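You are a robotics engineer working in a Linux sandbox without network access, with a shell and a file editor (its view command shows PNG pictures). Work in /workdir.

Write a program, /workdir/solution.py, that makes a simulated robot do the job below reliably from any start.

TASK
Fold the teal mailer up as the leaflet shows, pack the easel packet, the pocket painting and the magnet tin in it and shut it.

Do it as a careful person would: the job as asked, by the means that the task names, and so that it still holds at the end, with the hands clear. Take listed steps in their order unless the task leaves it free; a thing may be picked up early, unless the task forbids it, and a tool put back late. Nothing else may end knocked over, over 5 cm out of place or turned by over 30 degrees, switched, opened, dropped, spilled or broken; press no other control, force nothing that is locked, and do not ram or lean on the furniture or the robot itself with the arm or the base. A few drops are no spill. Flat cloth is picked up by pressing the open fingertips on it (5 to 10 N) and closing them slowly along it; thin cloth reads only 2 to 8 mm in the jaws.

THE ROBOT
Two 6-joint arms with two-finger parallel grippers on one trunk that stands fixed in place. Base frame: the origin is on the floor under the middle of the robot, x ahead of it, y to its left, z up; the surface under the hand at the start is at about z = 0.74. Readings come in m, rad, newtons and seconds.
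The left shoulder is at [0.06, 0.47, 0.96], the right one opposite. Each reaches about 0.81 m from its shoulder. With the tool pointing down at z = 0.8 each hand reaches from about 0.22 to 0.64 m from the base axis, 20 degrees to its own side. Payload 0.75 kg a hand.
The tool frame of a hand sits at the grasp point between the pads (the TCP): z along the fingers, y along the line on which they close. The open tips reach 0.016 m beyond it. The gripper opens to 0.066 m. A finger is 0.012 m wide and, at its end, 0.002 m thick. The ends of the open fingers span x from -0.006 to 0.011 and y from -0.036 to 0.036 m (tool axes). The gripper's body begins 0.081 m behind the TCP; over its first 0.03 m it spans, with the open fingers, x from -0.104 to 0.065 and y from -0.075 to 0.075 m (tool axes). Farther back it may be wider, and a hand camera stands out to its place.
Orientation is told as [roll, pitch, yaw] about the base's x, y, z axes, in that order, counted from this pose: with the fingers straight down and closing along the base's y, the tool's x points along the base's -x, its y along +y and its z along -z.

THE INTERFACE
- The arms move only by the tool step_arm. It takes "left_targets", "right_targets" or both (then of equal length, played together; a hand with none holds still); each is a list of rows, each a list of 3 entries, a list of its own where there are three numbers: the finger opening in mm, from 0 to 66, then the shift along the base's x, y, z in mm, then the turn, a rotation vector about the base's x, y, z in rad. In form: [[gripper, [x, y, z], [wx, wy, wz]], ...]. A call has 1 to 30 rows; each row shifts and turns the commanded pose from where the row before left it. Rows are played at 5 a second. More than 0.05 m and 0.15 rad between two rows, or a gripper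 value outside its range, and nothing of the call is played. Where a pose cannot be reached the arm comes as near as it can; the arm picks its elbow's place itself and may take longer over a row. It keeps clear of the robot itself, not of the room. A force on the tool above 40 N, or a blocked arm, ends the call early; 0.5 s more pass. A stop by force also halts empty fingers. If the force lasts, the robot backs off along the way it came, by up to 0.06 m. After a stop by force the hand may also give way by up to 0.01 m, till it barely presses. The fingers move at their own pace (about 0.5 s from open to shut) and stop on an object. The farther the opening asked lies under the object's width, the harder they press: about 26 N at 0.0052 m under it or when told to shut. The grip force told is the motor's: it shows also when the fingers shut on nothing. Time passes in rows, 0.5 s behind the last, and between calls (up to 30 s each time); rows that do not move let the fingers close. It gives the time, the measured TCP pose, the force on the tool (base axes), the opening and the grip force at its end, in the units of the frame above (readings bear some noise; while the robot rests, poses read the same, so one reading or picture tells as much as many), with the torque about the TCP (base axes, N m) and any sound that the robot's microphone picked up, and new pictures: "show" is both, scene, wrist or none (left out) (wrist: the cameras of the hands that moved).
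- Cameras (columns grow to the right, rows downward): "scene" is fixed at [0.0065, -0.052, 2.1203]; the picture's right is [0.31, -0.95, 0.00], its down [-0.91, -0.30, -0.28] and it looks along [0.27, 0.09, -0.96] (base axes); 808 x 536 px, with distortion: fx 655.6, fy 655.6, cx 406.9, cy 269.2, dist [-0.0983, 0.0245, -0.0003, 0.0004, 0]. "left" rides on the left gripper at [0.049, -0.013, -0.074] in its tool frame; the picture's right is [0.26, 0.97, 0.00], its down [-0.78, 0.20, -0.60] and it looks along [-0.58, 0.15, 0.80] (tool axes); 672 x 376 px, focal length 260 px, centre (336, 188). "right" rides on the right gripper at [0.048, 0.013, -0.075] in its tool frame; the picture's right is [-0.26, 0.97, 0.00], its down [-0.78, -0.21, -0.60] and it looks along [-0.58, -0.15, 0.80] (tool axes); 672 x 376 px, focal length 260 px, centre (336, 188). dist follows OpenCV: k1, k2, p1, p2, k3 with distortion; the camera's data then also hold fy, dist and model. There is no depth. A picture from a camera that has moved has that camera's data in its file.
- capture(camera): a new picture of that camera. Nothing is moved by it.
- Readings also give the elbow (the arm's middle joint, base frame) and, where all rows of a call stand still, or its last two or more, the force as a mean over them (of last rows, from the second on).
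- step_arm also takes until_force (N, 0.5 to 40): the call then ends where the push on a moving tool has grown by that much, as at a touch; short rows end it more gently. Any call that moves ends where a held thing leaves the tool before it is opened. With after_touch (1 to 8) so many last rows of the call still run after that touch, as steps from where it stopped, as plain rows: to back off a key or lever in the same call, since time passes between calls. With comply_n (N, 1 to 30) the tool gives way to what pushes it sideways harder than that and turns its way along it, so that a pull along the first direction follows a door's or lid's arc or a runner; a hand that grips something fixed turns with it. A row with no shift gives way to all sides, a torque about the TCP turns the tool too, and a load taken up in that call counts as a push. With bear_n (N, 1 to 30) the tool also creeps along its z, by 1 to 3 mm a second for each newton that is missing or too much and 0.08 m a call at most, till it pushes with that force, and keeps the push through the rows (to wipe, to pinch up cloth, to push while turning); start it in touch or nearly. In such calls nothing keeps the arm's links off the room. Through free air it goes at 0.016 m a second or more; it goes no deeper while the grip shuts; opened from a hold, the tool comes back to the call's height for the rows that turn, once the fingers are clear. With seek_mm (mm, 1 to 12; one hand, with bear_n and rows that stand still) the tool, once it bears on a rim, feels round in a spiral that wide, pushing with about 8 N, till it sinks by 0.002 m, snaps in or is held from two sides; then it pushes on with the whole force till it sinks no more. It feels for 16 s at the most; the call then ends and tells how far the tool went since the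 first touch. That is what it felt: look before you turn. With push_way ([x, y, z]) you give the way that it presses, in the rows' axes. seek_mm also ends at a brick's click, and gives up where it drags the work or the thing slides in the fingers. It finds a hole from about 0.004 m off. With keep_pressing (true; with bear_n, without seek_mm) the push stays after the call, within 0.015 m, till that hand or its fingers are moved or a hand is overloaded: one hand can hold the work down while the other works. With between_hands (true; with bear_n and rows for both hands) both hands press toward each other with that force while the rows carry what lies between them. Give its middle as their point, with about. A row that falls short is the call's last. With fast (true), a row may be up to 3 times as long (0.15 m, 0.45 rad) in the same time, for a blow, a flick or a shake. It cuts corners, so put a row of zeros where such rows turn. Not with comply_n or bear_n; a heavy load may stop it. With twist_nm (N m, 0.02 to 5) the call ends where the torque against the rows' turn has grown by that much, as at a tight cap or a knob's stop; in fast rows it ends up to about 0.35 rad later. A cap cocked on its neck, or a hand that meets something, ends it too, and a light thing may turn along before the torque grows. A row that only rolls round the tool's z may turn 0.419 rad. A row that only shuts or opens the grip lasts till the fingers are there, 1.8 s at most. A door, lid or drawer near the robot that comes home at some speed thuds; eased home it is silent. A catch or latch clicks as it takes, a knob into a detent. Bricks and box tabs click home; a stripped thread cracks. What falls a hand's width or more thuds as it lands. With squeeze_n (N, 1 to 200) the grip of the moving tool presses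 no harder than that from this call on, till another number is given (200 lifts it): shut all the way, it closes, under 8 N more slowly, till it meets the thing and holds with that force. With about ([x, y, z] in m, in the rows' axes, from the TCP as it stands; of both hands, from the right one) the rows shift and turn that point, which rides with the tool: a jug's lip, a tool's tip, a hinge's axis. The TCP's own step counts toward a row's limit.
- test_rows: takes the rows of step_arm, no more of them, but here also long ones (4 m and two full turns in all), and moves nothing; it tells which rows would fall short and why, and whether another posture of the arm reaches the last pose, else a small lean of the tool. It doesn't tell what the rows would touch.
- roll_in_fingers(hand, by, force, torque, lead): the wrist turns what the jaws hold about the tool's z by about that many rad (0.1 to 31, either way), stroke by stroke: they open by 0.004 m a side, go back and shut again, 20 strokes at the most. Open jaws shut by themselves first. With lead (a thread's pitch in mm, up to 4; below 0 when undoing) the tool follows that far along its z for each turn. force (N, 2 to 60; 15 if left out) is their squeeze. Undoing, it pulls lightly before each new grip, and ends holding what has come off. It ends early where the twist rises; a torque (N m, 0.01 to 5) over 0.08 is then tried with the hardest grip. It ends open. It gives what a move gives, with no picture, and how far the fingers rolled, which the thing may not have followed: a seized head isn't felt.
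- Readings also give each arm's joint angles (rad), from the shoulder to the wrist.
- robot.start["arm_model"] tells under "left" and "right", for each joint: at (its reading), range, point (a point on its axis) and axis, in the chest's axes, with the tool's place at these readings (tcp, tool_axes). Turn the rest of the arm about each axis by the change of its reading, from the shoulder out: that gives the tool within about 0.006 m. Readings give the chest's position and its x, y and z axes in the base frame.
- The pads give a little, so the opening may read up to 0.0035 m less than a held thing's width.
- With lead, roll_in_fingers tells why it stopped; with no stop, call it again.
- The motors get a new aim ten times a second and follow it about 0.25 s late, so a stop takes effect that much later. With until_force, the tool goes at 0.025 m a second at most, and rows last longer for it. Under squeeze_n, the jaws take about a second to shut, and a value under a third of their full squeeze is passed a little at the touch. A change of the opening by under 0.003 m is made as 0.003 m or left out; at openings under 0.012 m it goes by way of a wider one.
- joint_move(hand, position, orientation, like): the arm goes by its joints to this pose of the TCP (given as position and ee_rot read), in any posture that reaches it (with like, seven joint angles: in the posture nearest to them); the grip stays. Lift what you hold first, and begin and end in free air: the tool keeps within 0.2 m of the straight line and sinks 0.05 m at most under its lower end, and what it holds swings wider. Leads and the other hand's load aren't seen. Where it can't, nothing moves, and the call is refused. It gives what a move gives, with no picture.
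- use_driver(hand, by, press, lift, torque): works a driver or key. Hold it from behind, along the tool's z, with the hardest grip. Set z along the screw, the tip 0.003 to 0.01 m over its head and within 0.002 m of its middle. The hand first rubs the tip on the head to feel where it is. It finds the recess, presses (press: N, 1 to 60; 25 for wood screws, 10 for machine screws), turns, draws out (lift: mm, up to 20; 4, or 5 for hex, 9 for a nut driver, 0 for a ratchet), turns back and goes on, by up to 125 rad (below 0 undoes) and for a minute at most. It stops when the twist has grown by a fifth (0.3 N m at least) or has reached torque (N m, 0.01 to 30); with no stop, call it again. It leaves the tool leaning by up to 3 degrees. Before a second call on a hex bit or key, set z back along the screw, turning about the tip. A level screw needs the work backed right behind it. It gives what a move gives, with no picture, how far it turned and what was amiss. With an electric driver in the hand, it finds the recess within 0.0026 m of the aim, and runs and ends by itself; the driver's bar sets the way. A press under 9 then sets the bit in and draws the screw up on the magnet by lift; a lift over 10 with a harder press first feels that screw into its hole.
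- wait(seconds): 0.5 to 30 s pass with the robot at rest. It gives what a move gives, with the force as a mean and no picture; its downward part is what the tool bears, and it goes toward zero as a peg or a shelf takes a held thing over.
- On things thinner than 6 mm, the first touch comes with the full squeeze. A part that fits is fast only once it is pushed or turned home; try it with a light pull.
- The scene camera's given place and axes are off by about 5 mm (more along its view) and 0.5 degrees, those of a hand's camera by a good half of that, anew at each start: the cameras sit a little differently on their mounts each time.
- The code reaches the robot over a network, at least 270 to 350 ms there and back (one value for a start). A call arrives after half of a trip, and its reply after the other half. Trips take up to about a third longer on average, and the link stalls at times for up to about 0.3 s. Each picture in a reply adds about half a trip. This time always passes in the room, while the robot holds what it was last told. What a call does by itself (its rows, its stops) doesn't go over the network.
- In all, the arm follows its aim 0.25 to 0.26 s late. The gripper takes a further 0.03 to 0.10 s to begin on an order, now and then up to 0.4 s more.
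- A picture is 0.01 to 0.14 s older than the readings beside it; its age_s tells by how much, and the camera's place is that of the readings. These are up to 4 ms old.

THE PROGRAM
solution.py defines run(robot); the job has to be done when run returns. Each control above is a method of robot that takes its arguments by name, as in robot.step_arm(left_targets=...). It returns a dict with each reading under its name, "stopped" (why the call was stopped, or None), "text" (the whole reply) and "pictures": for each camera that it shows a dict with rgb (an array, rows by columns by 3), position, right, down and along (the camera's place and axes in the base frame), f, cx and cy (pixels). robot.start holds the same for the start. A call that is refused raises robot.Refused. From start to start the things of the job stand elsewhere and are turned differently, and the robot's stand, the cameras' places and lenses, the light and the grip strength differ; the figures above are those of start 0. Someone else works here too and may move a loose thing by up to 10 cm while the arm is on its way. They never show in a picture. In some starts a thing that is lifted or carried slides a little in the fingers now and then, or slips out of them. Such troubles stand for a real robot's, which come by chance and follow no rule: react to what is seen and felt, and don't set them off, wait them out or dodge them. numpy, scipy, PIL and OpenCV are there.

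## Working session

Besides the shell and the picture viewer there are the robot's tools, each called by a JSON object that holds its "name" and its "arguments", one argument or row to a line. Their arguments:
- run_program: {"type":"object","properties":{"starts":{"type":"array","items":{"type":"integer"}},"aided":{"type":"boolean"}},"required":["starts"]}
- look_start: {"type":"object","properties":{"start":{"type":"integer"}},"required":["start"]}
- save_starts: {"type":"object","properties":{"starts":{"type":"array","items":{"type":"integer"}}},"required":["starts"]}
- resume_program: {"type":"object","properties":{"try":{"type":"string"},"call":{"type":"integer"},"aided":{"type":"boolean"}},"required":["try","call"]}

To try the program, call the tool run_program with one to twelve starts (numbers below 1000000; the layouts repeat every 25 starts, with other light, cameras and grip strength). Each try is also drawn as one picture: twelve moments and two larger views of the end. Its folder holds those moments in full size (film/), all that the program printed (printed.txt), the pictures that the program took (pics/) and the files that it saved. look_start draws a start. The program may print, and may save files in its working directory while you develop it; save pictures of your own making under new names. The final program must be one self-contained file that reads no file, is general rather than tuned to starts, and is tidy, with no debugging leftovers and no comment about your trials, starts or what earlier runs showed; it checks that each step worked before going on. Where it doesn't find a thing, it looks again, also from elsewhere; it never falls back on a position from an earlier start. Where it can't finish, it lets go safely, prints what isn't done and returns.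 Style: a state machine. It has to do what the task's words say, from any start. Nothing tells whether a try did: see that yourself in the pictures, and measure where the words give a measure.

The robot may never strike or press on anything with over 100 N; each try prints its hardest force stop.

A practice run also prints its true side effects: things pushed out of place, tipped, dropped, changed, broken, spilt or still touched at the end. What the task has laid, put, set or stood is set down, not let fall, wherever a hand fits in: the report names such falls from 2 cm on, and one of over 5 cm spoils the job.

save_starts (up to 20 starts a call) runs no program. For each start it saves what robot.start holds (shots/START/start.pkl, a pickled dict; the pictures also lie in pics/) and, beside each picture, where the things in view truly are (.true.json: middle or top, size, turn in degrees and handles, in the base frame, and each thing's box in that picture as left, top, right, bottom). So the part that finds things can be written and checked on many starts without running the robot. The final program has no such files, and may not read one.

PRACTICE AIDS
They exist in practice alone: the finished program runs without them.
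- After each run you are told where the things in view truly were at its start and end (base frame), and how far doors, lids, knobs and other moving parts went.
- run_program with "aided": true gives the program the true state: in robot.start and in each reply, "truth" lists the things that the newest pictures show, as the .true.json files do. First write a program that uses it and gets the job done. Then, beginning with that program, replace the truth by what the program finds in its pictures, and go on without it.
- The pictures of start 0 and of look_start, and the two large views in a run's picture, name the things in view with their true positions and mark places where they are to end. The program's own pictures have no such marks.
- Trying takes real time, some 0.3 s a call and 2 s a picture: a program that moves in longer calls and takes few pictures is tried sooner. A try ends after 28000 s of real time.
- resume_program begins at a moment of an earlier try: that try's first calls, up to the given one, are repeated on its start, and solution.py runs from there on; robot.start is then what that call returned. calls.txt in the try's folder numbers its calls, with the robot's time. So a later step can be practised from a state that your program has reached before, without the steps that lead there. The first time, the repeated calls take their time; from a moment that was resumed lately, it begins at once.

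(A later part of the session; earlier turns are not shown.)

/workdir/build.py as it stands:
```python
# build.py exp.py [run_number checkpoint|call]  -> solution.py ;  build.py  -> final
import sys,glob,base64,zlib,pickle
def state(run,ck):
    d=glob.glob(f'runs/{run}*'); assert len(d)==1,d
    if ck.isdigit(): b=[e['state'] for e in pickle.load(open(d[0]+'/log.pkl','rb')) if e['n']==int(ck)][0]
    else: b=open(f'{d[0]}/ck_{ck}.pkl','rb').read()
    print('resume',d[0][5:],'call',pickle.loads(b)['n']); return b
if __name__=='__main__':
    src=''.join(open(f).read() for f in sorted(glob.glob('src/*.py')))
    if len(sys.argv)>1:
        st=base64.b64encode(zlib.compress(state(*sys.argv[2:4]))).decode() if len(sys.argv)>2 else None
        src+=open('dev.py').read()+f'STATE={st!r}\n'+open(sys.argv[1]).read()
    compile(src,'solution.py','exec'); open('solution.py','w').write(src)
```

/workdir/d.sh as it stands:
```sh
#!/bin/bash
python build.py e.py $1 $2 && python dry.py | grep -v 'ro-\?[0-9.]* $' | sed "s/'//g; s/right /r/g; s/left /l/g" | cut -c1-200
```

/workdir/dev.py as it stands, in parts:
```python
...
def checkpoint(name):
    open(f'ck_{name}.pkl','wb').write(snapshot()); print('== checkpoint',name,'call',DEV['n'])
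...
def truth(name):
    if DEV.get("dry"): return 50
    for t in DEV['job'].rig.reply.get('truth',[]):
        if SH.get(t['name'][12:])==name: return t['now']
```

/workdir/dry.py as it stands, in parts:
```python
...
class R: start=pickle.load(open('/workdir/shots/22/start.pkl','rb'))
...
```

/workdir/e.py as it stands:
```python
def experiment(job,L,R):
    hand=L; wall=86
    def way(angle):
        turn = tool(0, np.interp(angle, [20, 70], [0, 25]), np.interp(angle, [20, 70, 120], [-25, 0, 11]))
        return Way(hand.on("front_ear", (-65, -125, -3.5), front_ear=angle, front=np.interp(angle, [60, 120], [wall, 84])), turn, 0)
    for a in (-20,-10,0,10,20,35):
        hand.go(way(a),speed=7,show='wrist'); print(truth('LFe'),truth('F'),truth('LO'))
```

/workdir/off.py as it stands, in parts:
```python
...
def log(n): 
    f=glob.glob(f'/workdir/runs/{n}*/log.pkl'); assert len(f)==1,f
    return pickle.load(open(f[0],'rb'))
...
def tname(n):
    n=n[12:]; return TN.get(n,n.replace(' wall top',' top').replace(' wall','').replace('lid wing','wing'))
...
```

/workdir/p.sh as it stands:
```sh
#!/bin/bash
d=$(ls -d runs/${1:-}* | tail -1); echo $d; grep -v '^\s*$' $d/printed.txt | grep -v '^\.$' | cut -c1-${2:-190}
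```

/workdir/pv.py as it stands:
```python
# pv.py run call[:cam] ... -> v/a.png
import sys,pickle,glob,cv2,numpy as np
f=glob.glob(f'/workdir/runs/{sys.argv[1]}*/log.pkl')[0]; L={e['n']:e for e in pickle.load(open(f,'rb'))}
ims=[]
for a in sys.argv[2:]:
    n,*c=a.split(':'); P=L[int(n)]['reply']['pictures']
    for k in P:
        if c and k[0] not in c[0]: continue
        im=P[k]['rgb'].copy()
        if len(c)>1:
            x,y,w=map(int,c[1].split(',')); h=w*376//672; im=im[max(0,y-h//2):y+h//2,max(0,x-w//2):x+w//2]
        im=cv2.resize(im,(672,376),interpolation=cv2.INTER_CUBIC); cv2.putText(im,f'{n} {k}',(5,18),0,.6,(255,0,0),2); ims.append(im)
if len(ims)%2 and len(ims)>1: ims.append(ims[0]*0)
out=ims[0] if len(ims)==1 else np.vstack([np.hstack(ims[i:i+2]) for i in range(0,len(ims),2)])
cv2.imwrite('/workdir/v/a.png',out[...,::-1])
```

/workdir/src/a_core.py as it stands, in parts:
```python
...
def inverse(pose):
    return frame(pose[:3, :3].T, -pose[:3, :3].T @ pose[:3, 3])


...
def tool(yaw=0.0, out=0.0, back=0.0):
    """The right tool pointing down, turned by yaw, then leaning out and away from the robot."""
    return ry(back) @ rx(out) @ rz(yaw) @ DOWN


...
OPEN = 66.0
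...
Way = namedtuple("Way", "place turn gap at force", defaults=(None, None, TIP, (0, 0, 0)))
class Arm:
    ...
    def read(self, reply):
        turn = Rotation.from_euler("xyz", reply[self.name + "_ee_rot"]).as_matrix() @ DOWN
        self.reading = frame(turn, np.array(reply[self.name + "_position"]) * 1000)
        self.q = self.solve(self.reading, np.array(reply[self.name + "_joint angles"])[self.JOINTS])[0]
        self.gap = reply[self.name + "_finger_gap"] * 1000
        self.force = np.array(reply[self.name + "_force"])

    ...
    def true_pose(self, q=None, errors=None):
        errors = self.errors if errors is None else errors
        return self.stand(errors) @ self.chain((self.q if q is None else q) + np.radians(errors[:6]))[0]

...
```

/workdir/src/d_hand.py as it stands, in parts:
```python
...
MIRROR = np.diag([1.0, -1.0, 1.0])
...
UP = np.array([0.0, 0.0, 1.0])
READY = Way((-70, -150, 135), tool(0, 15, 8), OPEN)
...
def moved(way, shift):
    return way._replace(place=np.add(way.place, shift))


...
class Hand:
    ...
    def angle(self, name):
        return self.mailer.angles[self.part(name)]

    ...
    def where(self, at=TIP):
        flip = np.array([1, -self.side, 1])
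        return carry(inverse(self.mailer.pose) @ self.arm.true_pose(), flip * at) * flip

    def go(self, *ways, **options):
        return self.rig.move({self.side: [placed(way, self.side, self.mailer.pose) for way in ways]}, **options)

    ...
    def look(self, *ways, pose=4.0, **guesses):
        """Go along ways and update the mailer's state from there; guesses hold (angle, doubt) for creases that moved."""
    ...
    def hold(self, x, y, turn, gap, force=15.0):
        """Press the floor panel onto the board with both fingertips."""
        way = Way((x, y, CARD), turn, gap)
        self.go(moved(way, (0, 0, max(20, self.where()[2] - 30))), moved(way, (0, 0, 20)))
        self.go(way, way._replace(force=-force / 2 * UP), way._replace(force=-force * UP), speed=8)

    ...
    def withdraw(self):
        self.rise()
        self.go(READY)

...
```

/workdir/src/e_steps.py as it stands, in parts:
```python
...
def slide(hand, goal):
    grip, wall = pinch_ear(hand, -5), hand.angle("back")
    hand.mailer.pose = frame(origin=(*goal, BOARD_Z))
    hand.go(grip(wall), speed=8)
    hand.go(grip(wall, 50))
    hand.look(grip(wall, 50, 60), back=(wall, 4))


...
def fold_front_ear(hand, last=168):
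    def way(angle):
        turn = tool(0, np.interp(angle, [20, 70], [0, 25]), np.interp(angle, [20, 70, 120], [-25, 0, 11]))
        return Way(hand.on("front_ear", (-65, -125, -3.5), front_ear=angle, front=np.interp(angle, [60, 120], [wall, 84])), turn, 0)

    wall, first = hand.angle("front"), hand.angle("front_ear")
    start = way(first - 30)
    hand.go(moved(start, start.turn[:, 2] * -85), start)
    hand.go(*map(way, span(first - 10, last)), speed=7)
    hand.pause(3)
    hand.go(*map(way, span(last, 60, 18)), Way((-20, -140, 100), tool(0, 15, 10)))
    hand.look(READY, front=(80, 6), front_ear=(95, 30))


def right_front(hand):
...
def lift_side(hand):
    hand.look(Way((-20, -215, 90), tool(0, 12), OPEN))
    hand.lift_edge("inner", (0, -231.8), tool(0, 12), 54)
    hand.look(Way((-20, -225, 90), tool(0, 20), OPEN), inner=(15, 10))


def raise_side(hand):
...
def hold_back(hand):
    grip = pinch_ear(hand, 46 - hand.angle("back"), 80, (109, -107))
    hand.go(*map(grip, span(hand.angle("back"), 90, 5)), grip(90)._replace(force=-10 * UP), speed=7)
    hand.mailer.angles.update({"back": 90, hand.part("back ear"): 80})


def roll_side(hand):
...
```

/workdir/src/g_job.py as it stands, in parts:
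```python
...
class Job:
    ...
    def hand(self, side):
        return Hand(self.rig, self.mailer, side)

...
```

View /workdir/v/a.png

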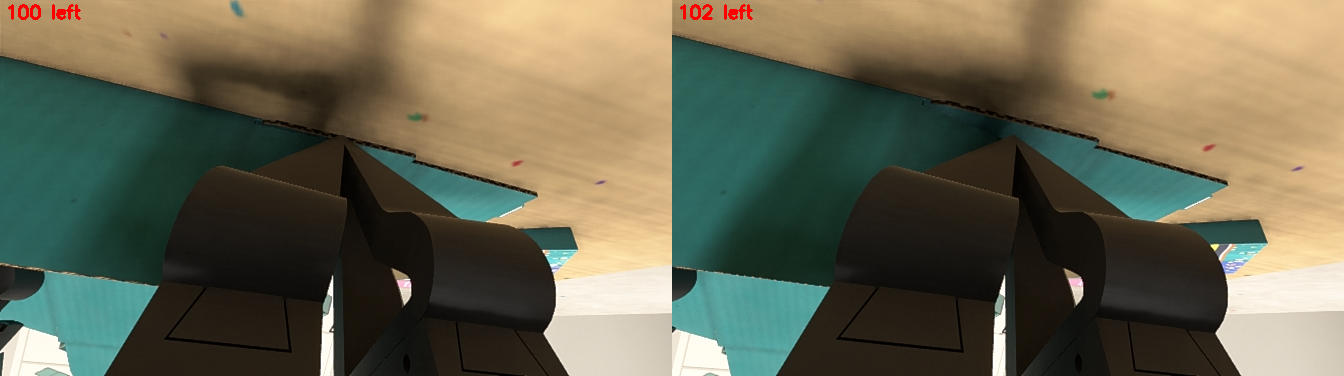

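```bash
cd /workdir
cat off.py t.py
```

```text
import pickle,time,glob,sys
exec(''.join(open(f).read() for f in sorted(glob.glob('/workdir/src/*.py'))))
np.set_printoptions(suppress=True,linewidth=200,precision=2)
def start(s): return pickle.load(open(f'/workdir/shots/{s%25}/start.pkl','rb'))
def log(n): 
    f=glob.glob(f'/workdir/runs/{n}*/log.pkl'); assert len(f)==1,f
    return pickle.load(open(f[0],'rb'))
TN={'front wall':'front','back wall':'back','tuck flap':'flap'}
def tname(n):
    n=n[12:]; return TN.get(n,n.replace(' wall top',' top').replace(' wall','').replace('lid wing','wing'))
def arms_of(e):
    st=pickle.loads(e['state']); A={}
    for k,d in st['arms'].items(): A[k]=Arm.__new__(Arm); A[k].__dict__.update(d)
    return A,st['job']
def views_of(e):
    A,_=arms_of(e); return [View(e['reply']['pictures'][a.name],a) for a in A.values() if a.name in e['reply'].get('pictures',{})]
def truths(L,ang=None):
    """per call (pose, angles) from truth, carried forward"""
    ang=dict(ang or {c:arms_of(L[0])[1]['angles'][c] for c in CREASES}); pose=None; out={}
    for e in L:
        for t in e['reply'].get('truth',[]):
            if t['name']=='teal mailer': pose=frame(rz(t['yaw']+90),[*(np.array(t['centre'][:2])*1000),BOARD_Z])
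            if 'now' in t: ang[tname(t['name'])]=t['now']
        out[e['n']]=(pose,dict(ang))
    return out
def overlay(view,pose,angles,txt=''):
    s=Sight(view); im=view.rgb.copy(); i,p,a,o=s.edges(stacked(pose,angles),3)
    for px,f in zip(s.pixels(p),np.isfinite(o)): cv2.circle(im,tuple((px*16).astype(int)),20,(255,255,0) if f else (255,0,0),-1,cv2.LINE_AA,4)
    cv2.putText(im,txt,(5,18),0,.6,(255,0,255),2); return im
def sheet(ims,f='/workdir/v/a.png',n=2):
    ims=list(ims); n=min(n,len(ims)); ims+=[ims[0]*0]*(-len(ims)%n)
    cv2.imwrite(f,np.vstack([np.hstack(ims[i:i+n]) for i in range(0,len(ims),n)])[...,::-1])
exec(open('/workdir/off.py').read())
rng=np.random.default_rng(0)
AB={k:''.join(w[0].upper() for w in k.split()) for k in CREASES}; AB.update(lid='Lid',flap='T')
for r in sys.argv[1:]:
  L=log(r); T=truths(L)
  for e in L:
    V=views_of(e)
    if not V: continue
    p,a=T[e['n']]; a0=dict(a); d=dict.fromkeys(CREASES,1.5); d['pose']=5
    cs=[c for c in CREASES if abs(a[c])>3]
    for c in cs: a0[c]+=rng.normal()*7; d[c]=12
    t=time.time(); P,A,D=track(V,p@nudge([*rng.normal(size=2)*4,0,0,0,rng.normal()*1.5]),a0,d)
    print(r,e['n'],f'{time.time()-t:.1f}s',nudge_of(inverse(p)@P)[[0,1,5]].round(1),*[f"{AB[c]}{a[c]:.0f}{A[c]-a[c]:+.0f}"+('!!' if abs(A[c]-a[c])>3+3*D[c] else '') for c in cs if D[c]<4])
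```

```bash
cd /workdir && python - <<'E'
s=open('src/e_steps.py').read()
s=s.replace("np.interp(angle, [20, 70], [0, 25]), np.interp(angle, [20, 70, 120], [-25, 0, 11]))","np.interp(angle, [20, 70, 120], [0, 22, 30]), np.interp(angle, [20, 70, 120], [-25, 0, 11]))")
s=s.replace("front_ear=angle, front=np.interp(angle, [60, 120], [wall, 84])), turn, 0)","front_ear=angle, front=84), turn, 0)").replace('''wall, first = hand.angle("front"), hand.angle("front_ear")''','''first = hand.angle("front_ear")''')
open('src/e_steps.py','w').write(s)
E
cat > e.py <<'E'
def experiment(job,L,R):
    L.withdraw(); L.look(READY); R.hold(-4,-25,tool(-90,14),60,18)
    L.look(READY,front=(84,4)); fold_front_ear(L)
    R.withdraw(); R.look(READY); L.hold(-4,-25,tool(-90,14),60,18)
    R.look(READY,front=(80,4)); fold_front_ear(R)
    checkpoint('ears')
    lift_side(R); raise_side(R)
    checkpoint('side')
    L.withdraw(); slide(L,(360,-10)); hold_back(L)
    R.look(READY); right_front(R)
    checkpoint('held')
    roll_side(R)
    checkpoint('rolled')
    R.go(Way(None,gap=40),show='wrist')
E
./d.sh 036 f86 | grep -v "{fing/.\(front\|back\) ear: .}"
```

```text
resume 036_start22 call 91
95 hold r[ -4. -25.  23.] ro2.3 {fing/front: 1}
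96 hold r[ -4. -25.   3.] ro2.2 {fing/front: 0}
99 fold_front_ear l[-42.  47.  14.] ro0.3 {fing/lfront ear: 0, hands: 16, fing/front: 2}
100 fold_front_ear l[-20. 140. 100.] ro0.6 {hands: 16, fing/front: 2, fing/lfront ear: 2}
109 fold_front_ear r[-42. -47.  14.] ro0.2 {fing/rfront ear: 0, hands: 16, fing/front: 2}
110 fold_front_ear r[ -20. -140.  100.] ro0.5 {hands: 16, fing/front: 2, fing/rfront ear: 2}
== ears
120 raise_side r[ -0. -52. 123.] ro0.3 {fing/rinner: 1}
== side
132 hold_back l[84. 88. 47.] ro0.5 {d405/flap: 9}
133 hold_back l[84. 88. 47.] ro0.5 {d405/flap: 9}
134 hold_back l[36. 88. 53.] ro2.0 {d405/flap: 9, cam/front: 4, cam/lfront ear: 7}
136 right_front r[-81. -62.  48.] ro1.8 {cam/plate: 10}
137 right_front r[-56. -62.  56.] ro1.7 {cam/plate: 10}
== held
146 roll_side r[-10. -79.  51.] ro-2.1 {hands: 34}
147 roll_side r[-10. -79.  41.] ro-2.1 {hands: 30}
148 roll_side r[-10. -79.  25.] ro-2.0 {hands: 25}
149 roll_side r[-10. -85.  25.] ro-2.0 {hands: 31, fing/rfront ear: 0}
== rolled
150 go r[-10. -85.  25.] ro-2.0 {hands: 31}
```

{"name": "resume_program", "arguments": {
  "try": "036_start22",
  "call": 91,
  "aided": true
}}

```text
start 22: the program ran to its end; ended at 405 s after 65 calls; force stops 0; side effects: order box left back ear is still touched; order box right inner is still touched; picture: runs/038_start22/film.png
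truly, at the start (base frame, m): teal mailer middle [0.333, -0.018, 0.75], turned -90.0 degrees; easel packet middle [0.39, -0.38, 0.757], turned 93.0 degrees; teal mailer inside top [0.337, -0.018, 0.752], turned -90.0 degrees; pocket painting middle [0.419, 0.272, 0.757], turned -141.0 degrees; magnet tin middle [0.556, 0.252, 0.757], turned -159.0 degrees; teal mailer right wall top middle [0.334, -0.179, 0.75], turned to -0.0 degrees (shut 90.0, open 0.0); teal mailer right outer wall middle [0.334, -0.141, 0.75], turned to 0.0 degrees (shut 90.0, open 0.0); teal mailer right inner wall middle [0.335, -0.216, 0.75], turned to -0.0 degrees (shut 90.0, open 0.0); teal mailer right back ear middle [0.421, -0.126, 0.75], turned to 0.0 degrees (shut 90.0, open 0.0); teal mailer right front ear middle [0.247, -0.128, 0.75], turned to -0.0 degrees (shut 90.0, open 0.0); teal mailer right lid wing middle [0.509, -0.119, 0.75], turned to 0.0 degrees (shut 90.0, open 0.0); teal mailer back wall middle [0.422, -0.017, 0.75], turned to -0.0 degrees (shut 90.0, open 0.0); packing board middle [0.413, -0.017, 0.744], turned -90.0 degrees; teal mailer left inner wall middle [0.331, 0.18, 0.75], turned to -0.0 degrees (shut 90.0, open 0.0); teal mailer left wall top middle [0.332, 0.143, 0.75], turned to -0.0 degrees (shut 90.0, open 0.0); teal mailer left outer wall middle [0.332, 0.105, 0.75], turned to 0.0 degrees (shut 90.0, open 0.0)
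truly, at the end (base frame, m): teal mailer middle [0.367, -0.007, 0.75], turned -86.0 degrees; easel packet middle [0.391, -0.38, 0.757], turned 93.0 degrees; teal mailer inside top [0.371, -0.006, 0.752], turned -86.0 degrees; pocket painting middle [0.419, 0.271, 0.757], turned -141.0 degrees; magnet tin middle [0.556, 0.252, 0.757], turned -159.0 degrees; teal mailer right wall top middle [0.372, -0.093, 0.819], turned to 92.8 degrees (shut 90.0, open 0.0); teal mailer right outer wall middle [0.373, -0.096, 0.785], turned to 88.8 degrees (shut 90.0, open 0.0); teal mailer right inner wall middle [0.371, -0.071, 0.791], turned to 56.1 degrees (shut 90.0, open 0.0); teal mailer right front ear middle [0.34, -0.094, 0.785], turned to 89.7 degrees (shut 90.0, open 0.0); teal mailer left back ear middle [0.391, 0.085, 0.783], turned to 77.9 degrees (shut 90.0, open 0.0); teal mailer right back ear middle [0.402, -0.09, 0.783], turned to 89.4 degrees (shut 90.0, open 0.0); teal mailer left front ear middle [0.329, 0.073, 0.785], turned to 96.6 degrees (shut 90.0, open 0.0); teal mailer left lid wing middle [0.412, 0.099, 0.872], turned to 0.0 degrees (shut 90.0, open 0.0); teal mailer left outer wall middle [0.358, 0.116, 0.751], turned to 0.1 degrees (shut 90.0, open 0.0); teal mailer front wall middle [0.311, -0.011, 0.785], turned to 86.4 degrees (shut 90.0, open 0.0); teal mailer right lid wing middle [0.426, -0.105, 0.872], turned to 0.0 degrees (shut 90.0, open 0.0)
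truly, parts that move: teal mailer right wall top turns from 90 (shut) to 0 (open) degrees: -0 at the start, -0.3 to 98.9 on the way, 92.8 at the end; teal mailer right outer wall turns from 90 (shut) to 0 (open) degrees: 0 at the start, 0 to 90.5 on the way, 88.8 at the end; teal mailer right inner wall turns from 90 (shut) to 0 (open) degrees: -0 at the start, -0 to 66.3 on the way, 56.1 at the end; teal mailer right back ear turns from 90 (shut) to 0 (open) degrees: 0 at the start, 0 to 95.2 on the way, 89.4 at the end; teal mailer right front ear turns from 90 (shut) to 0 (open) degrees: -0 at the start, -26.2 to 163.6 on the way, 89.7 at the end; teal mailer right lid wing turns from 90 (shut) to 0 (open) degrees: 0 at the start, 0 to 0 on the way, 0 at the end; teal mailer back wall turns from 90 (shut) to 0 (open) degrees: -0 at the start, -0 to 90.6 on the way, 90.6 at the end; teal mailer left inner wall turns from 90 (shut) to 0 (open) degrees: -0 at the start, -0 to -0 on the way, -0 at the end
51 t396 r(-5,-79,64) e(5,0,3) F(-2,-4,4) g20.5 | M(367,-7)y4 RT=95 RBe=94  
152 t398 r(-4,-80,57) e(6,-1,6) F(-2,-6,10) g18.6 | M(367,-7)y4 RT=99 RI=48  
153 t399 r(-4,-80,46) e(6,-1,5) F(-2,-6,8) g18.6 | M(367,-7)y4 RI=61  
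154 t402 r(-2,-79,38) e(8,0,13) F(-6,-11,20) g19.8 | M(367,-7)y4 RI=63 RT=97  
155 t403 r(-2,-80,39) e(8,5,14) F(4,4,8) g18.8 | M(367,-7)y4 RI=66 RFe=90 RBe=90  
== checkpoint rolled call 155
156 t404 r(-2,-80,39) e(8,5,14) F(0,0,1) g39.8 | M(367,-7)y4 RT=93 RO=89 RI=56  
                                                                                                                                                                                                                                                                                                                                                                                                                                                                                                                                                                                                                                                                                                                                                                                                                                                                                                                                                                                                                                                                                                                                                                                                                                                                                                                                                                                                                                                                                                                                                                                                                                                                                                                                                                                                                                                                                                                                                                                                                                                                                .
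```

```bash
cd /workdir && ./p.sh "" 150 | grep -v '| M([0-9,-]*)y[0-9-]* *$'
```

```text
runs/038_start22
92 t240 l(38,31,108) e(0,1,-2) F(1,-1,-3) g23.9 | M(404,-16)y2 LBe=91 B=39 RFe=-11 F=86 RBe=89 LFe=-11  
   see (407,-19)y1
95 t250 r(-5,-27,21) e(-1,-2,-2) F(0,0,2) g60.0 | M(404,-16)y2 F=84  
96 t252 r(-5,-27,5) e(-1,-2,2) F(-3,-4,23) g60.0 | M(404,-16)y2 F=82  
   see (407,-19)y1 F=83
99 t261 l(-40,48,14) e(2,1,0) F(5,-4,-4) g0.0 | M(404,-16)y2 LFe=167 F=79  
101 t268 l(-20,139,100) e(0,-1,0) F(0,0,-3) g0.0 | M(404,-16)y2 LFe=97  
   see (406,-19)y2 F=79 LFE=95
   see (406,-22)y1
   see (407,-21)y0 F=77
110 t294 r(-38,-49,12) e(4,-3,-1) F(5,3,-3) g0.0 | M(402,-19)y2 RFe=163 F=81  
112 t301 r(-19,-138,98) e(1,2,-2) F(0,0,-3) g0.0 | M(402,-19)y2 RFe=94  
   see (404,-23)y1 F=81 RFE=95
== checkpoint ears call 113
   see (404,-23)y1
118 t315 r(2,-194,49) e(2,-6,-4) F(-4,-12,7) g31.4 | M(402,-19)y2 RI=36 RT=12  
119 t317 | M(402,-19)y2 RI=38 RT=10  
120 t319 r(0,-211,58) e(0,-1,-1) F(5,2,-2) g29.8 | M(402,-19)y2 RI=16 RT=-0  
   see (403,-25)y1 RI=14~3
123 t329 r(3,-53,122) e(3,-1,-1) F(-3,-4,2) g49.8 | M(402,-19)y2 RI=27 RT=7 RO=86  
125 t336 r(-11,-215,109) e(-1,0,-1) F(4,1,-2) g49.8 | M(402,-19)y2 RI=16 RT=0  
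   see (404,-24)y1 RO=42 RI=16
== checkpoint side call 126
128 t344 l(-73,150,133) e(-3,0,-2) F(4,-4,-1) g65.9 | M(400,-16)y2 RO=42  
   see (403,-19)y1 B=38
   see (363,-8)y1 B=39
   see (363,-10)y1 B=40
137 t359 l(82,87,49) e(0,-1,0) F(2,-2,3) g1.8 | M(361,-9)y1 LBe=80  
138 t362 l(36,90,52) e(0,2,-1) F(1,-1,14) g1.8 | M(366,-7)y4 B=90  
139 t364 r(-69,-149,132) e(1,1,-3) F(-2,-3,2) g65.8 | M(366,-7)y4 LBe=78  
   see (368,-10)y3
140 t367 r(-80,-61,50) e(0,1,1) F(-1,-4,1) g0.0 | M(366,-7)y4 RO=40  
141 t369 r(-58,-62,53) e(-2,0,-2) F(-4,-3,1) g0.0 | M(366,-7)y4 F=92  
143 t373 r(-94,-65,95) e(0,-3,-2) F(2,3,-2) g0.0 | M(367,-7)y4 F=86  
   see (368,-11)y3 F=87
== checkpoint held call 144
147 t389 r(-7,-99,81) e(2,-4,-2) F(-4,-7,1) g20.1 | M(366,-7)y4 RT=3 RI=19 RO=90  
148 t391 r(-7,-92,79) e(3,-4,-1) F(-5,-8,5) g19.8 | M(366,-7)y4 RT=28 RI=29 RBe=95  
149 t393 r(-5,-85,74) e(4,-2,1) F(-2,-7,6) g20.1 | M(367,-7)y4 RT=62  
150 t394 r(-5,-81,67) e(5,1,2) F(-2,-4,5) g20.4 | M(367,-7)y4 RT=87  
151 t396 r(-5,-79,64) e(5,0,3) F(-2,-4,4) g20.5 | M(367,-7)y4 RT=95 RBe=94  
152 t398 r(-4,-80,57) e(6,-1,6) F(-2,-6,10) g18.6 | M(367,-7)y4 RT=99 RI=48  
153 t399 r(-4,-80,46) e(6,-1,5) F(-2,-6,8) g18.6 | M(367,-7)y4 RI=61  
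154 t402 r(-2,-79,38) e(8,0,13) F(-6,-11,20) g19.8 | M(367,-7)y4 RI=63 RT=97  
155 t403 r(-2,-80,39) e(8,5,14) F(4,4,8) g18.8 | M(367,-7)y4 RI=66 RFe=90 RBe=90  
== checkpoint rolled call 155
156 t404 r(-2,-80,39) e(8,5,14) F(0,0,1) g39.8 | M(367,-7)y4 RT=93 RO=89 RI=56  
                                                                                                                                                      
```

```bash
cd /workdir
cat > e.py <<'E'
def experiment(job,L,R):
    T=tool(180,0,-8); W=lambda g,z: Way((-10,-89,z),T,g,(3,g/2,16))
    R.go(W(26,45),W(32,35),W(38,22),W(36,16),speed=4,show='wrist')
    for g in (30,24,18,0):
        try: R.go(W(max(g,10),15)._replace(gap=g),Way(None),speed=4,show='wrist')
        except Trouble as e: pass
    checkpoint('rolled')
    R.go(Way(None,gap=40),show='wrist')
E
python build.py e.py 038 152
```

```text
resume 038_start22 call 152
```

{"name": "resume_program", "arguments": {
  "try": "038_start22",
  "call": 152,
  "aided": true
}}

```text
start 22: the program ran to its end; ended at 410 s after 6 calls; force stops 0; side effects: order box left back ear is still touched; picture: runs/039_start22/film.png
truly, at the start (base frame, m): teal mailer middle [0.333, -0.018, 0.75], turned -90.0 degrees; easel packet middle [0.39, -0.38, 0.757], turned 93.0 degrees; teal mailer inside top [0.337, -0.018, 0.752], turned -90.0 degrees; pocket painting middle [0.419, 0.272, 0.757], turned -141.0 degrees; magnet tin middle [0.556, 0.252, 0.757], turned -159.0 degrees; teal mailer right wall top middle [0.334, -0.179, 0.75], turned to -0.0 degrees (shut 90.0, open 0.0); teal mailer right outer wall middle [0.334, -0.141, 0.75], turned to 0.0 degrees (shut 90.0, open 0.0); teal mailer right inner wall middle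 [0.335, -0.216, 0.75], turned to -0.0 degrees (shut 90.0, open 0.0); teal mailer right back ear middle [0.421, -0.126, 0.75], turned to 0.0 degrees (shut 90.0, open 0.0); teal mailer right front ear middle [0.247, -0.128, 0.75], turned to -0.0 degrees (shut 90.0, open 0.0); teal mailer right lid wing middle [0.509, -0.119, 0.75], turned to 0.0 degrees (shut 90.0, open 0.0); teal mailer back wall middle [0.422, -0.017, 0.75], turned to -0.0 degrees (shut 90.0, open 0.0); packing board middle [0.413, -0.017, 0.744], turned -90.0 degrees; teal mailer left inner wall middle [0.331, 0.18, 0.75], turned to -0.0 degrees (shut 90.0, open 0.0); teal mailer left wall top middle [0.332, 0.143, 0.75], turned to -0.0 degrees (shut 90.0, open 0.0); teal mailer left outer wall middle [0.332, 0.105, 0.75], turned to 0.0 degrees (shut 90.0, open 0.0)
truly, at the end (base frame, m): teal mailer middle [0.367, -0.006, 0.751], turned -86.0 degrees; easel packet middle [0.391, -0.38, 0.757], turned 93.0 degrees; teal mailer inside top [0.371, -0.006, 0.752], turned -86.0 degrees; pocket painting middle [0.419, 0.271, 0.757], turned -141.0 degrees; magnet tin middle [0.556, 0.252, 0.757], turned -159.0 degrees; teal mailer right outer wall middle [0.373, -0.094, 0.785], turned to 89.9 degrees (shut 90.0, open 0.0); teal mailer right inner wall middle [0.372, -0.087, 0.788], turned to 109.3 degrees (shut 90.0, open 0.0); teal mailer left back ear middle [0.391, 0.086, 0.783], turned to 78.2 degrees (shut 90.0, open 0.0); teal mailer right wall top middle [0.373, -0.091, 0.821], turned to 69.4 degrees (shut 90.0, open 0.0); teal mailer left front ear middle [0.329, 0.074, 0.785], turned to 96.6 degrees (shut 90.0, open 0.0); teal mailer left lid wing middle [0.412, 0.1, 0.872], turned to 0.0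 degrees (shut 90.0, open 0.0); teal mailer left outer wall middle [0.359, 0.117, 0.751], turned to 0.2 degrees (shut 90.0, open 0.0); teal mailer front wall middle [0.311, -0.01, 0.785], turned to 86.5 degrees (shut 90.0, open 0.0); teal mailer left wall top middle [0.356, 0.155, 0.751], turned to 0.0 degrees (shut 90.0, open 0.0); teal mailer back wall middle [0.42, -0.002, 0.785], turned to 91.1 degrees (shut 90.0, open 0.0); packing board middle [0.414, -0.018, 0.744], turned -89.0 degrees
truly, parts that move: teal mailer right wall top turns from 90 (shut) to 0 (open) degrees: -0 at the start, -0.3 to 98.9 on the way, 69.4 at the end; teal mailer right outer wall turns from 90 (shut) to 0 (open) degrees: 0 at the start, 0 to 90.5 on the way, 89.9 at the end; teal mailer right inner wall turns from 90 (shut) to 0 (open) degrees: -0 at the start, -0 to 110.4 on the way, 109.3 at the end; teal mailer right back ear turns from 90 (shut) to 0 (open) degrees: 0 at the start, 0 to 95.2 on the way, 93.5 at the end; teal mailer right front ear turns from 90 (shut) to 0 (open) degrees: -0 at the start, -11.1 to 163.6 on the way, 89.5 at the end; teal mailer right lid wing turns from 90 (shut) to 0 (open) degrees: 0 at the start, 0 to 0 on the way, 0 at the end; teal mailer back wall turns from 90 (shut) to 0 (open) degrees: -0 at the start, -0 to 91.1 on the way, 91.1 at the end; teal mailer left inner wall turns from 90 (shut) to 0 (open) degrees: -0 at the start, -0 to -0 on the way, -0 at the end
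(-9,-73,14) e(1,-2,-2) F(0,0,2) g35.7 | M(367,-6)y4 RI=60 RFe=92 RO=90 LBe=78 RT=98 LFe=97 F=87  
154 t403 r(-10,-74,14) e(0,0,-1) F(4,7,-2) g30.0 | M(367,-6)y4 RI=63  
155 t404 r(-9,-76,15) e(1,1,0) F(2,5,0) g25.4 | M(367,-6)y4 RI=74 RFe=90 RT=91  
156 t406 r(-9,-80,15) e(1,0,0) F(4,6,1) g18.3 | M(367,-6)y4 RI=96 RT=76  
157 t408 r(-9,-84,15) e(1,0,0) F(1,3,0) g8.3 | M(367,-6)y4 RI=110 RT=70  
== checkpoint rolled call 157
158 t409 r(-10,-85,16) e(0,-1,1) F(2,3,-2) g40.3 | M(367,-6)y4 B=91  
                                                                                                                                                                                                                                                                                                                                                                                                                                                                                                                                                                                                                                                                                                                                                                                                                                                                                                                                                                                                                                                                                                                                                                                                                                                                                                                                                                                                                                                                                                                                                                                                                                                                                                                                                                                                                                                                                                                                                                              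                                                                                                  .
```

```bash
cd /workdir && sed -i "s/grep -v '^\\\\.\$'/grep -v '^ *\\\\.\$'/" p.sh && ./p.sh
```

```text
runs/039_start22
153 t401 r(-9,-73,14) e(1,-2,-2) F(0,0,2) g35.7 | M(367,-6)y4 RI=60 RFe=92 RO=90 LBe=78 RT=98 LFe=97 F=87  
154 t403 r(-10,-74,14) e(0,0,-1) F(4,7,-2) g30.0 | M(367,-6)y4 RI=63  
155 t404 r(-9,-76,15) e(1,1,0) F(2,5,0) g25.4 | M(367,-6)y4 RI=74 RFe=90 RT=91  
156 t406 r(-9,-80,15) e(1,0,0) F(4,6,1) g18.3 | M(367,-6)y4 RI=96 RT=76  
157 t408 r(-9,-84,15) e(1,0,0) F(1,3,0) g8.3 | M(367,-6)y4 RI=110 RT=70  
== checkpoint rolled call 157
158 t409 r(-10,-85,16) e(0,-1,1) F(2,3,-2) g40.3 | M(367,-6)y4 B=91  
```

```bash
cd /workdir
cat > e.py <<'E'
def experiment(job,L,R):
    T=tool(180,0,-8); w=Way((-8,-84.8,73),T,0)
    R.look(Way((-10,-85,100),T,40),Way((-30,-110,130),tool(180,10,-12),OPEN),outer=(90,2),top=(70,10),inner=(110,10))
    R.go(moved(w,(0,0,15)))
    for f in (4,10,18): R.go(w._replace(force=-f*UP),speed=5)
    checkpoint('pressed')
    R.go(moved(w,(0,0,25)),speed=10,show='wrist')
    L.go(Way(None)); L.go(Way(None,gap=30)); T=inverse(job.mailer.pose)@L.arm.true_pose()
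    L.go(Way(L.where()-MIRROR@T[:3,2]*60),speed=15,show='both')
    checkpoint('free')
E
python build.py e.py 039 158
```

```text
resume 039_start22 call 158
```

{"name": "resume_program", "arguments": {
  "try": "039_start22",
  "call": 158,
  "aided": true
}}

```text
start 22: the program ran to its end; ended at 424 s after 9 calls; force stops 0; side effects: none; picture: runs/040_start22/film.png
truly, at the start (base frame, m): teal mailer middle [0.333, -0.018, 0.75], turned -90.0 degrees; easel packet middle [0.39, -0.38, 0.757], turned 93.0 degrees; teal mailer inside top [0.337, -0.018, 0.752], turned -90.0 degrees; pocket painting middle [0.419, 0.272, 0.757], turned -141.0 degrees; magnet tin middle [0.556, 0.252, 0.757], turned -159.0 degrees; teal mailer right wall top middle [0.334, -0.179, 0.75], turned to -0.0 degrees (shut 90.0, open 0.0); teal mailer right outer wall middle [0.334, -0.141, 0.75], turned to 0.0 degrees (shut 90.0, open 0.0); teal mailer right inner wall middle [0.335, -0.216, 0.75], turned to -0.0 degrees (shut 90.0, open 0.0); teal mailer right back ear middle [0.421, -0.126, 0.75], turned to 0.0 degrees (shut 90.0, open 0.0); teal mailer right front ear middle [0.247, -0.128, 0.75], turned to -0.0 degrees (shut 90.0, open 0.0); teal mailer right lid wing middle [0.509, -0.119, 0.75], turned to 0.0 degrees (shut 90.0, open 0.0); teal mailer back wall middle [0.422, -0.017, 0.75], turned to -0.0 degrees (shut 90.0, open 0.0); packing board middle [0.413, -0.017, 0.744], turned -90.0 degrees; teal mailer left inner wall middle [0.331, 0.18, 0.75], turned to -0.0 degrees (shut 90.0, open 0.0); teal mailer left wall top middle [0.332, 0.143, 0.75], turned to -0.0 degrees (shut 90.0, open 0.0); teal mailer left outer wall middle [0.332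, 0.105, 0.75], turned to 0.0 degrees (shut 90.0, open 0.0)
truly, at the end (base frame, m): teal mailer middle [0.366, -0.007, 0.75], turned -87.0 degrees; easel packet middle [0.391, -0.38, 0.757], turned 93.0 degrees; teal mailer inside top [0.37, -0.007, 0.752], turned -87.0 degrees; pocket painting middle [0.419, 0.271, 0.757], turned -141.0 degrees; magnet tin middle [0.556, 0.252, 0.757], turned -159.0 degrees; teal mailer right wall top middle [0.37, -0.092, 0.821], turned to 69.4 degrees (shut 90.0, open 0.0); teal mailer left front ear middle [0.329, 0.074, 0.785], turned to 95.9 degrees (shut 90.0, open 0.0); teal mailer right inner wall middle [0.37, -0.088, 0.788], turned to 108.9 degrees (shut 90.0, open 0.0); teal mailer right outer wall middle [0.37, -0.095, 0.785], turned to 89.8 degrees (shut 90.0, open 0.0); teal mailer left back ear middle [0.396, 0.085, 0.787], turned to 78.0 degrees (shut 90.0, open 0.0); teal mailer right lid wing middle [0.443, -0.105, 0.87], turned to 0.0 degrees (shut 90.0, open 0.0); teal mailer left lid wing middle [0.432, 0.1, 0.87], turned to 0.0 degrees (shut 90.0, open 0.0); teal mailer right back ear middle [0.405, -0.09, 0.787], turned to 89.5 degrees (shut 90.0, open 0.0); teal mailer left outer wall middle [0.359, 0.116, 0.751], turned to 0.0 degrees (shut 90.0, open 0.0); teal mailer lid middle [0.437, -0.003, 0.871], turned to -0.0 degrees (shut 90.0, open 0.0); teal mailer left wall top middle [0.357, 0.154, 0.751], turned to -0.0 degrees (shut 90.0, open 0.0)
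truly, parts that move: teal mailer right wall top turns from 90 (shut) to 0 (open) degrees: -0 at the start, -0 to 98.9 on the way, 69.4 at the end; teal mailer right outer wall turns from 90 (shut) to 0 (open) degrees: 0 at the start, 0 to 90.4 on the way, 89.8 at the end; teal mailer right inner wall turns from 90 (shut) to 0 (open) degrees: -0 at the start, -0 to 110.4 on the way, 108.9 at the end; teal mailer right back ear turns from 90 (shut) to 0 (open) degrees: 0 at the start, 0 to 93.2 on the way, 89.5 at the end; teal mailer right front ear turns from 90 (shut) to 0 (open) degrees: -0 at the start, -0 to 94 on the way, 89.5 at the end; teal mailer right lid wing turns from 90 (shut) to 0 (open) degrees: 0 at the start, 0 to 0 on the way, 0 at the end; teal mailer back wall turns from 90 (shut) to 0 (open) degrees: -0 at the start, -0 to 91.1 on the way, 91.1 at the end; teal mailer left inner wall turns from 90 (shut) to 0 (open) degrees: -0 at the start, -0 to -0 on the way, -0 at the end
-86,75) e(-2,-1,2) F(-4,-5,15) g0.0 | M(367,-6)y4  
162 t416 r(-10,-86,75) e(-2,-1,2) F(-4,-5,18) g0.0 | M(367,-6)y4  
163 t417 r(-10,-86,75) e(-2,-1,2) F(-2,-2,27) g0.0 | M(367,-6)y4  
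== checkpoint pressed call 163
164 t419 r(-10,-84,98) e(-2,1,0) F(1,0,-4) g0.0 | M(367,-6)y4  
165 t420 l(35,88,52) e(-1,2,-1) F(1,0,4) g1.8 | M(367,-6)y3  
166 t421 l(35,89,49) e(-1,4,-4) F(0,0,2) g29.8 | M(366,-7)y3  
167 t423 l(-5,99,90) e(0,1,-2) F(2,-4,-2) g29.8 | M(366,-7)y3  
== checkpoint free call 167
                                                                                                                                                                                                                                                                                                                                                                                                                                                                                                                                                                                                                                                                                                                                                                                                                                                                                                                                                                                                                                                                                                                                                                                                                                                                                                                                                                                                                                                                                                                                                                                                                                                                                                                                                                                                                                                                                                                                                                                                                                                                                .
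```

```bash
cd /workdir && ./p.sh
```

```text
runs/040_start22
159 t411 r(-31,-109,128) e(-1,1,-2) F(3,4,-1) g66.0 | M(367,-6)y4 LBe=78 LFe=97 RT=69 B=91 RFe=90 RI=109  
   see (367,-8)y4 RFE=95[90] RT=70~10 RI=110~10
160 t414 r(-8,-84,86) e(0,1,-2) F(0,-2,2) g0.0 | M(367,-6)y4 RO=90 RBe=90  
161 t415 r(-10,-86,75) e(-2,-1,2) F(-4,-5,15) g0.0 | M(367,-6)y4  
162 t416 r(-10,-86,75) e(-2,-1,2) F(-4,-5,18) g0.0 | M(367,-6)y4  
163 t417 r(-10,-86,75) e(-2,-1,2) F(-2,-2,27) g0.0 | M(367,-6)y4  
== checkpoint pressed call 163
164 t419 r(-10,-84,98) e(-2,1,0) F(1,0,-4) g0.0 | M(367,-6)y4  
165 t420 l(35,88,52) e(-1,2,-1) F(1,0,4) g1.8 | M(367,-6)y3  
166 t421 l(35,89,49) e(-1,4,-4) F(0,0,2) g29.8 | M(366,-7)y3  
167 t423 l(-5,99,90) e(0,1,-2) F(2,-4,-2) g29.8 | M(366,-7)y3  
== checkpoint free call 167
```

```bash
cd /workdir && cat > t5.py <<'E'
exec(open('/workdir/off.py').read())
for r in sys.argv[2:]:
  for e in log(r):
    T={tname(t['name']):t['now'] for t in e['reply'].get('truth',[]) if 'now' in t}
    print(e['n'],{k:v for k,v in T.items() if any(s in k for s in sys.argv[1].split(','))},[k for k in e['reply'] if not k.startswith(('left_','right_','chest','time','text','pict','truth','stopped'))])
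E
python t5.py "right top,right inner,right outer,back" 039 040; python - <<'E'
exec(open('/workdir/off.py').read())
e=log('039')[4]; print(e['reply']['text'][-700:])
print([t for t in e['reply']['truth'] if 'right inner' in t['name'] or 'right wall top' in t['name'] or 'right outer' in t['name']])
E
python pv.py 040 159 167:l; cp v/a.png v/b.png; python pv.py 039 157 158; python -c "
import cv2,numpy as np
cv2.imwrite('v/a.png',np.vstack([cv2.imread('v/a.png'),cv2.imread('v/b.png')]))"
```

```text
153 {'right inner': 59.6, 'right outer': 90.0, 'left back ear': 78.3, 'right top': 98.2} ["right joints allow a turn about the tool's z of"]
154 {'right inner': 62.6, 'right outer': 89.9, 'left back ear': 78.2, 'right top': 98.1} ["right joints allow a turn about the tool's z of"]
155 {'right inner': 73.5, 'right outer': 89.2, 'left back ear': 78.1, 'right top': 90.9} ["right joints allow a turn about the tool's z of"]
156 {'right inner': 95.6, 'right outer': 89.3, 'left back ear': 78.1, 'right top': 75.6} ["right joints allow a turn about the tool's z of"]
157 {'right outer': 90.0, 'right inner': 110.4, 'left back ear': 78.2, 'right top': 69.7} ["right joints allow a turn about the tool's z of"]
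158 {'right outer': 89.9, 'right inner': 109.4, 'left back ear': 78.2, 'right top': 69.4, 'back': 91.1} ["right joints allow a turn about the tool's z of"]
159 {'left back ear': 78.1, 'right top': 69.4, 'back': 91.1, 'right inner': 109.3} ["right joints allow a turn about the tool's z of"]
160 {'left back ear': 78.1, 'right top': 69.4, 'right inner': 109.3, 'right outer': 89.9, 'right back ear': 89.5} ["right joints allow a turn about the tool's z of"]
161 {'right top': 69.7, 'left back ear': 78.1, 'right inner': 108.9, 'right outer': 89.9, 'right back ear': 89.5} ["right joints allow a turn about the tool's z of"]
162 {'right top': 69.7, 'left back ear': 78.1, 'right inner': 108.9, 'right outer': 90.0, 'right back ear': 89.5} ["right joints allow a turn about the tool's z of"]
163 {'right top': 69.8, 'left back ear': 78.1, 'right inner': 108.8, 'right outer': 90.0, 'right back ear': 89.5} ["right joints allow a turn about the tool's z of"]
164 {'left back ear': 78.2, 'right top': 69.5, 'right inner': 109.0, 'right outer': 89.9, 'right back ear': 89.5} ["right joints allow a turn about the tool's z of"]
165 {'left back ear': 78.1, 'right top': 69.5, 'right inner': 109.0, 'right outer': 89.9, 'right back ear': 89.5} ["left joints allow a turn about the tool's z of"]
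166 {'left back ear': 78.0, 'right top': 69.4, 'right inner': 108.9, 'right outer': 89.8, 'right back ear': 89.5} ["left joints allow a turn about the tool's z of"]
167 {'right top': 69.4, 'right inner': 108.9, 'right outer': 89.8, 'left back ear': 78.0, 'right back ear': 89.5} ["left joints allow a turn about the tool's z of"]
4, -0.225]
left_force: [-0.6, 0.3, 14.2]
left_moment: [-0.01, -0.12, 0.07]
left_finger_gap: 0.0018
left_gripper_force: 33.5
left_joint angles: [1.1, 0.567, 0.0, 1.831, -1.272, 0.646, 1.932]
left_elbow: [0.156, 0.2818, 1.1811]
right_position: [0.3564, -0.0908, 0.78]
right_ee_rot: [-0.016, 0.141, -3.11]
right_force: [1.2, 3.3, 0.2]
right_moment: [0.05, -0.14, -0.03]
right_finger_gap: 0.0083
right_gripper_force: 25.0
right_joint angles: [0.949, 0.639, 0.0, 1.606, -0.145, 0.803, -2.129]
right_elbow: [0.192, -0.285, 1.1651]
right joints allow a turn about the tool's z of: [5.061, -0.873]
chest position: [-0.0003, 0.0001, 0.96]
chest axes: [[1.0, 0.0, 0.0002], [0.0, 1.0, 0.0], [-0.0002, 0.0, 1.0]]
[{'name': 'teal mailer right outer wall', 'centre': [0.373, -0.094, 0.785], 'moves': 'turns', 'axis': [-1.0, -0.07, 0.0], 'pivot': [0.373, -0.094, 0.751], 'now': 90.0, 'shut_open': [90.0, 0.0]}, {'name': 'teal mailer right inner wall', 'centre': [0.372, -0.088, 0.788], 'handles': [[0.372, -0.088, 0.762]], 'moves': 'turns', 'axis': [-1.0, -0.07, 0.0], 'pivot': [0.372, -0.088, 0.822], 'now': 110.4, 'shut_open': [90.0, 0.0]}, {'name': 'teal mailer right wall top', 'centre': [0.373, -0.091, 0.821], 'moves': 'turns', 'axis': [-1.0, -0.07, 0.0], 'pivot': [0.373, -0.094, 0.82], 'now': 69.7, 'shut_open': [90.0, 0.0]}]
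```

View /workdir/v/a.png

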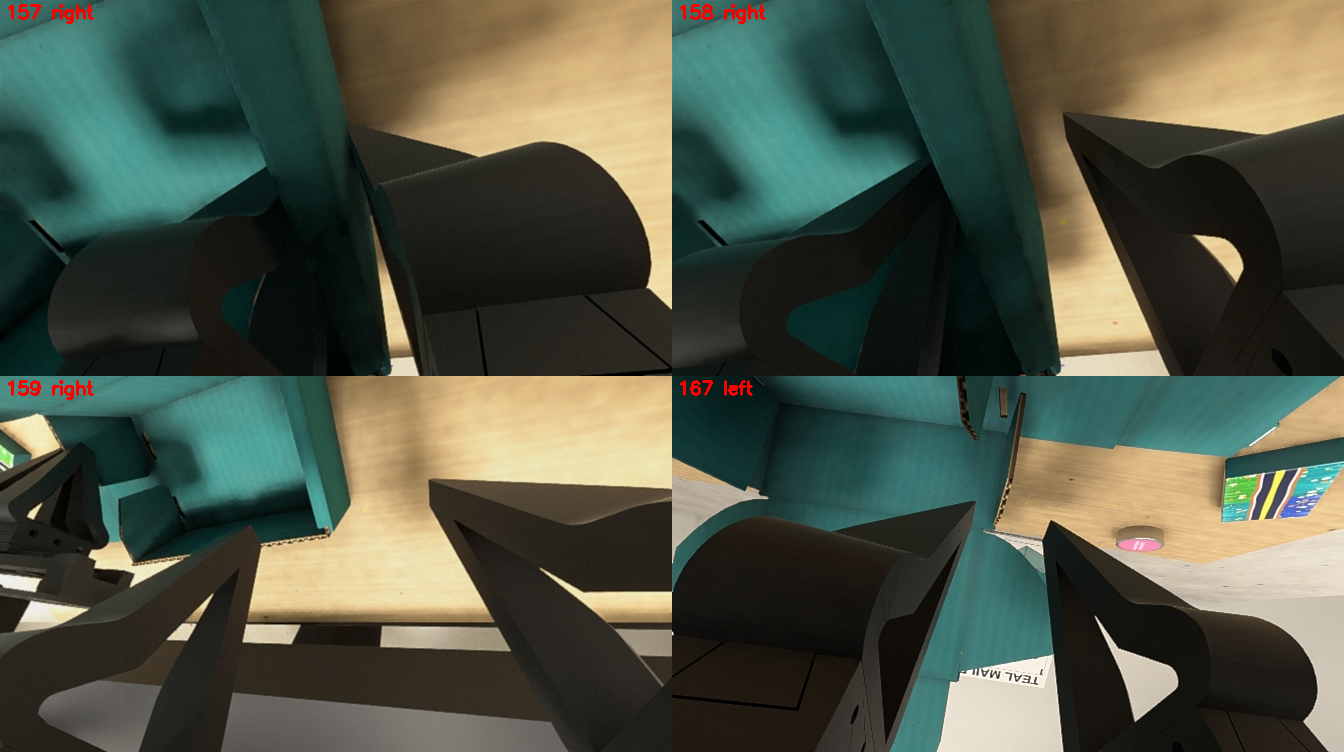

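```bash
cd /workdir && cat > e.py <<'E'
def experiment(job,L,R):
    T=tool(180,0,-8)
    for sq,f in ((200,10),(200,20),(12,20),(6,15)):
        p=R.where()
        try: R.go(Way((-10,-84.5,p[2]),T,0,force=-f*UP),Way(None,force=-f*UP),Way(None,force=-f*UP),squeeze_n=sq)
        except Trouble: pass
        print(truth('RT'),truth('RI'))
    R.go(Way(None,gap=40),squeeze_n=200,show='wrist'); print(truth('RT'),truth('RI'))
E
python build.py e.py 039 157
```

```text
resume 039_start22 call 157
```

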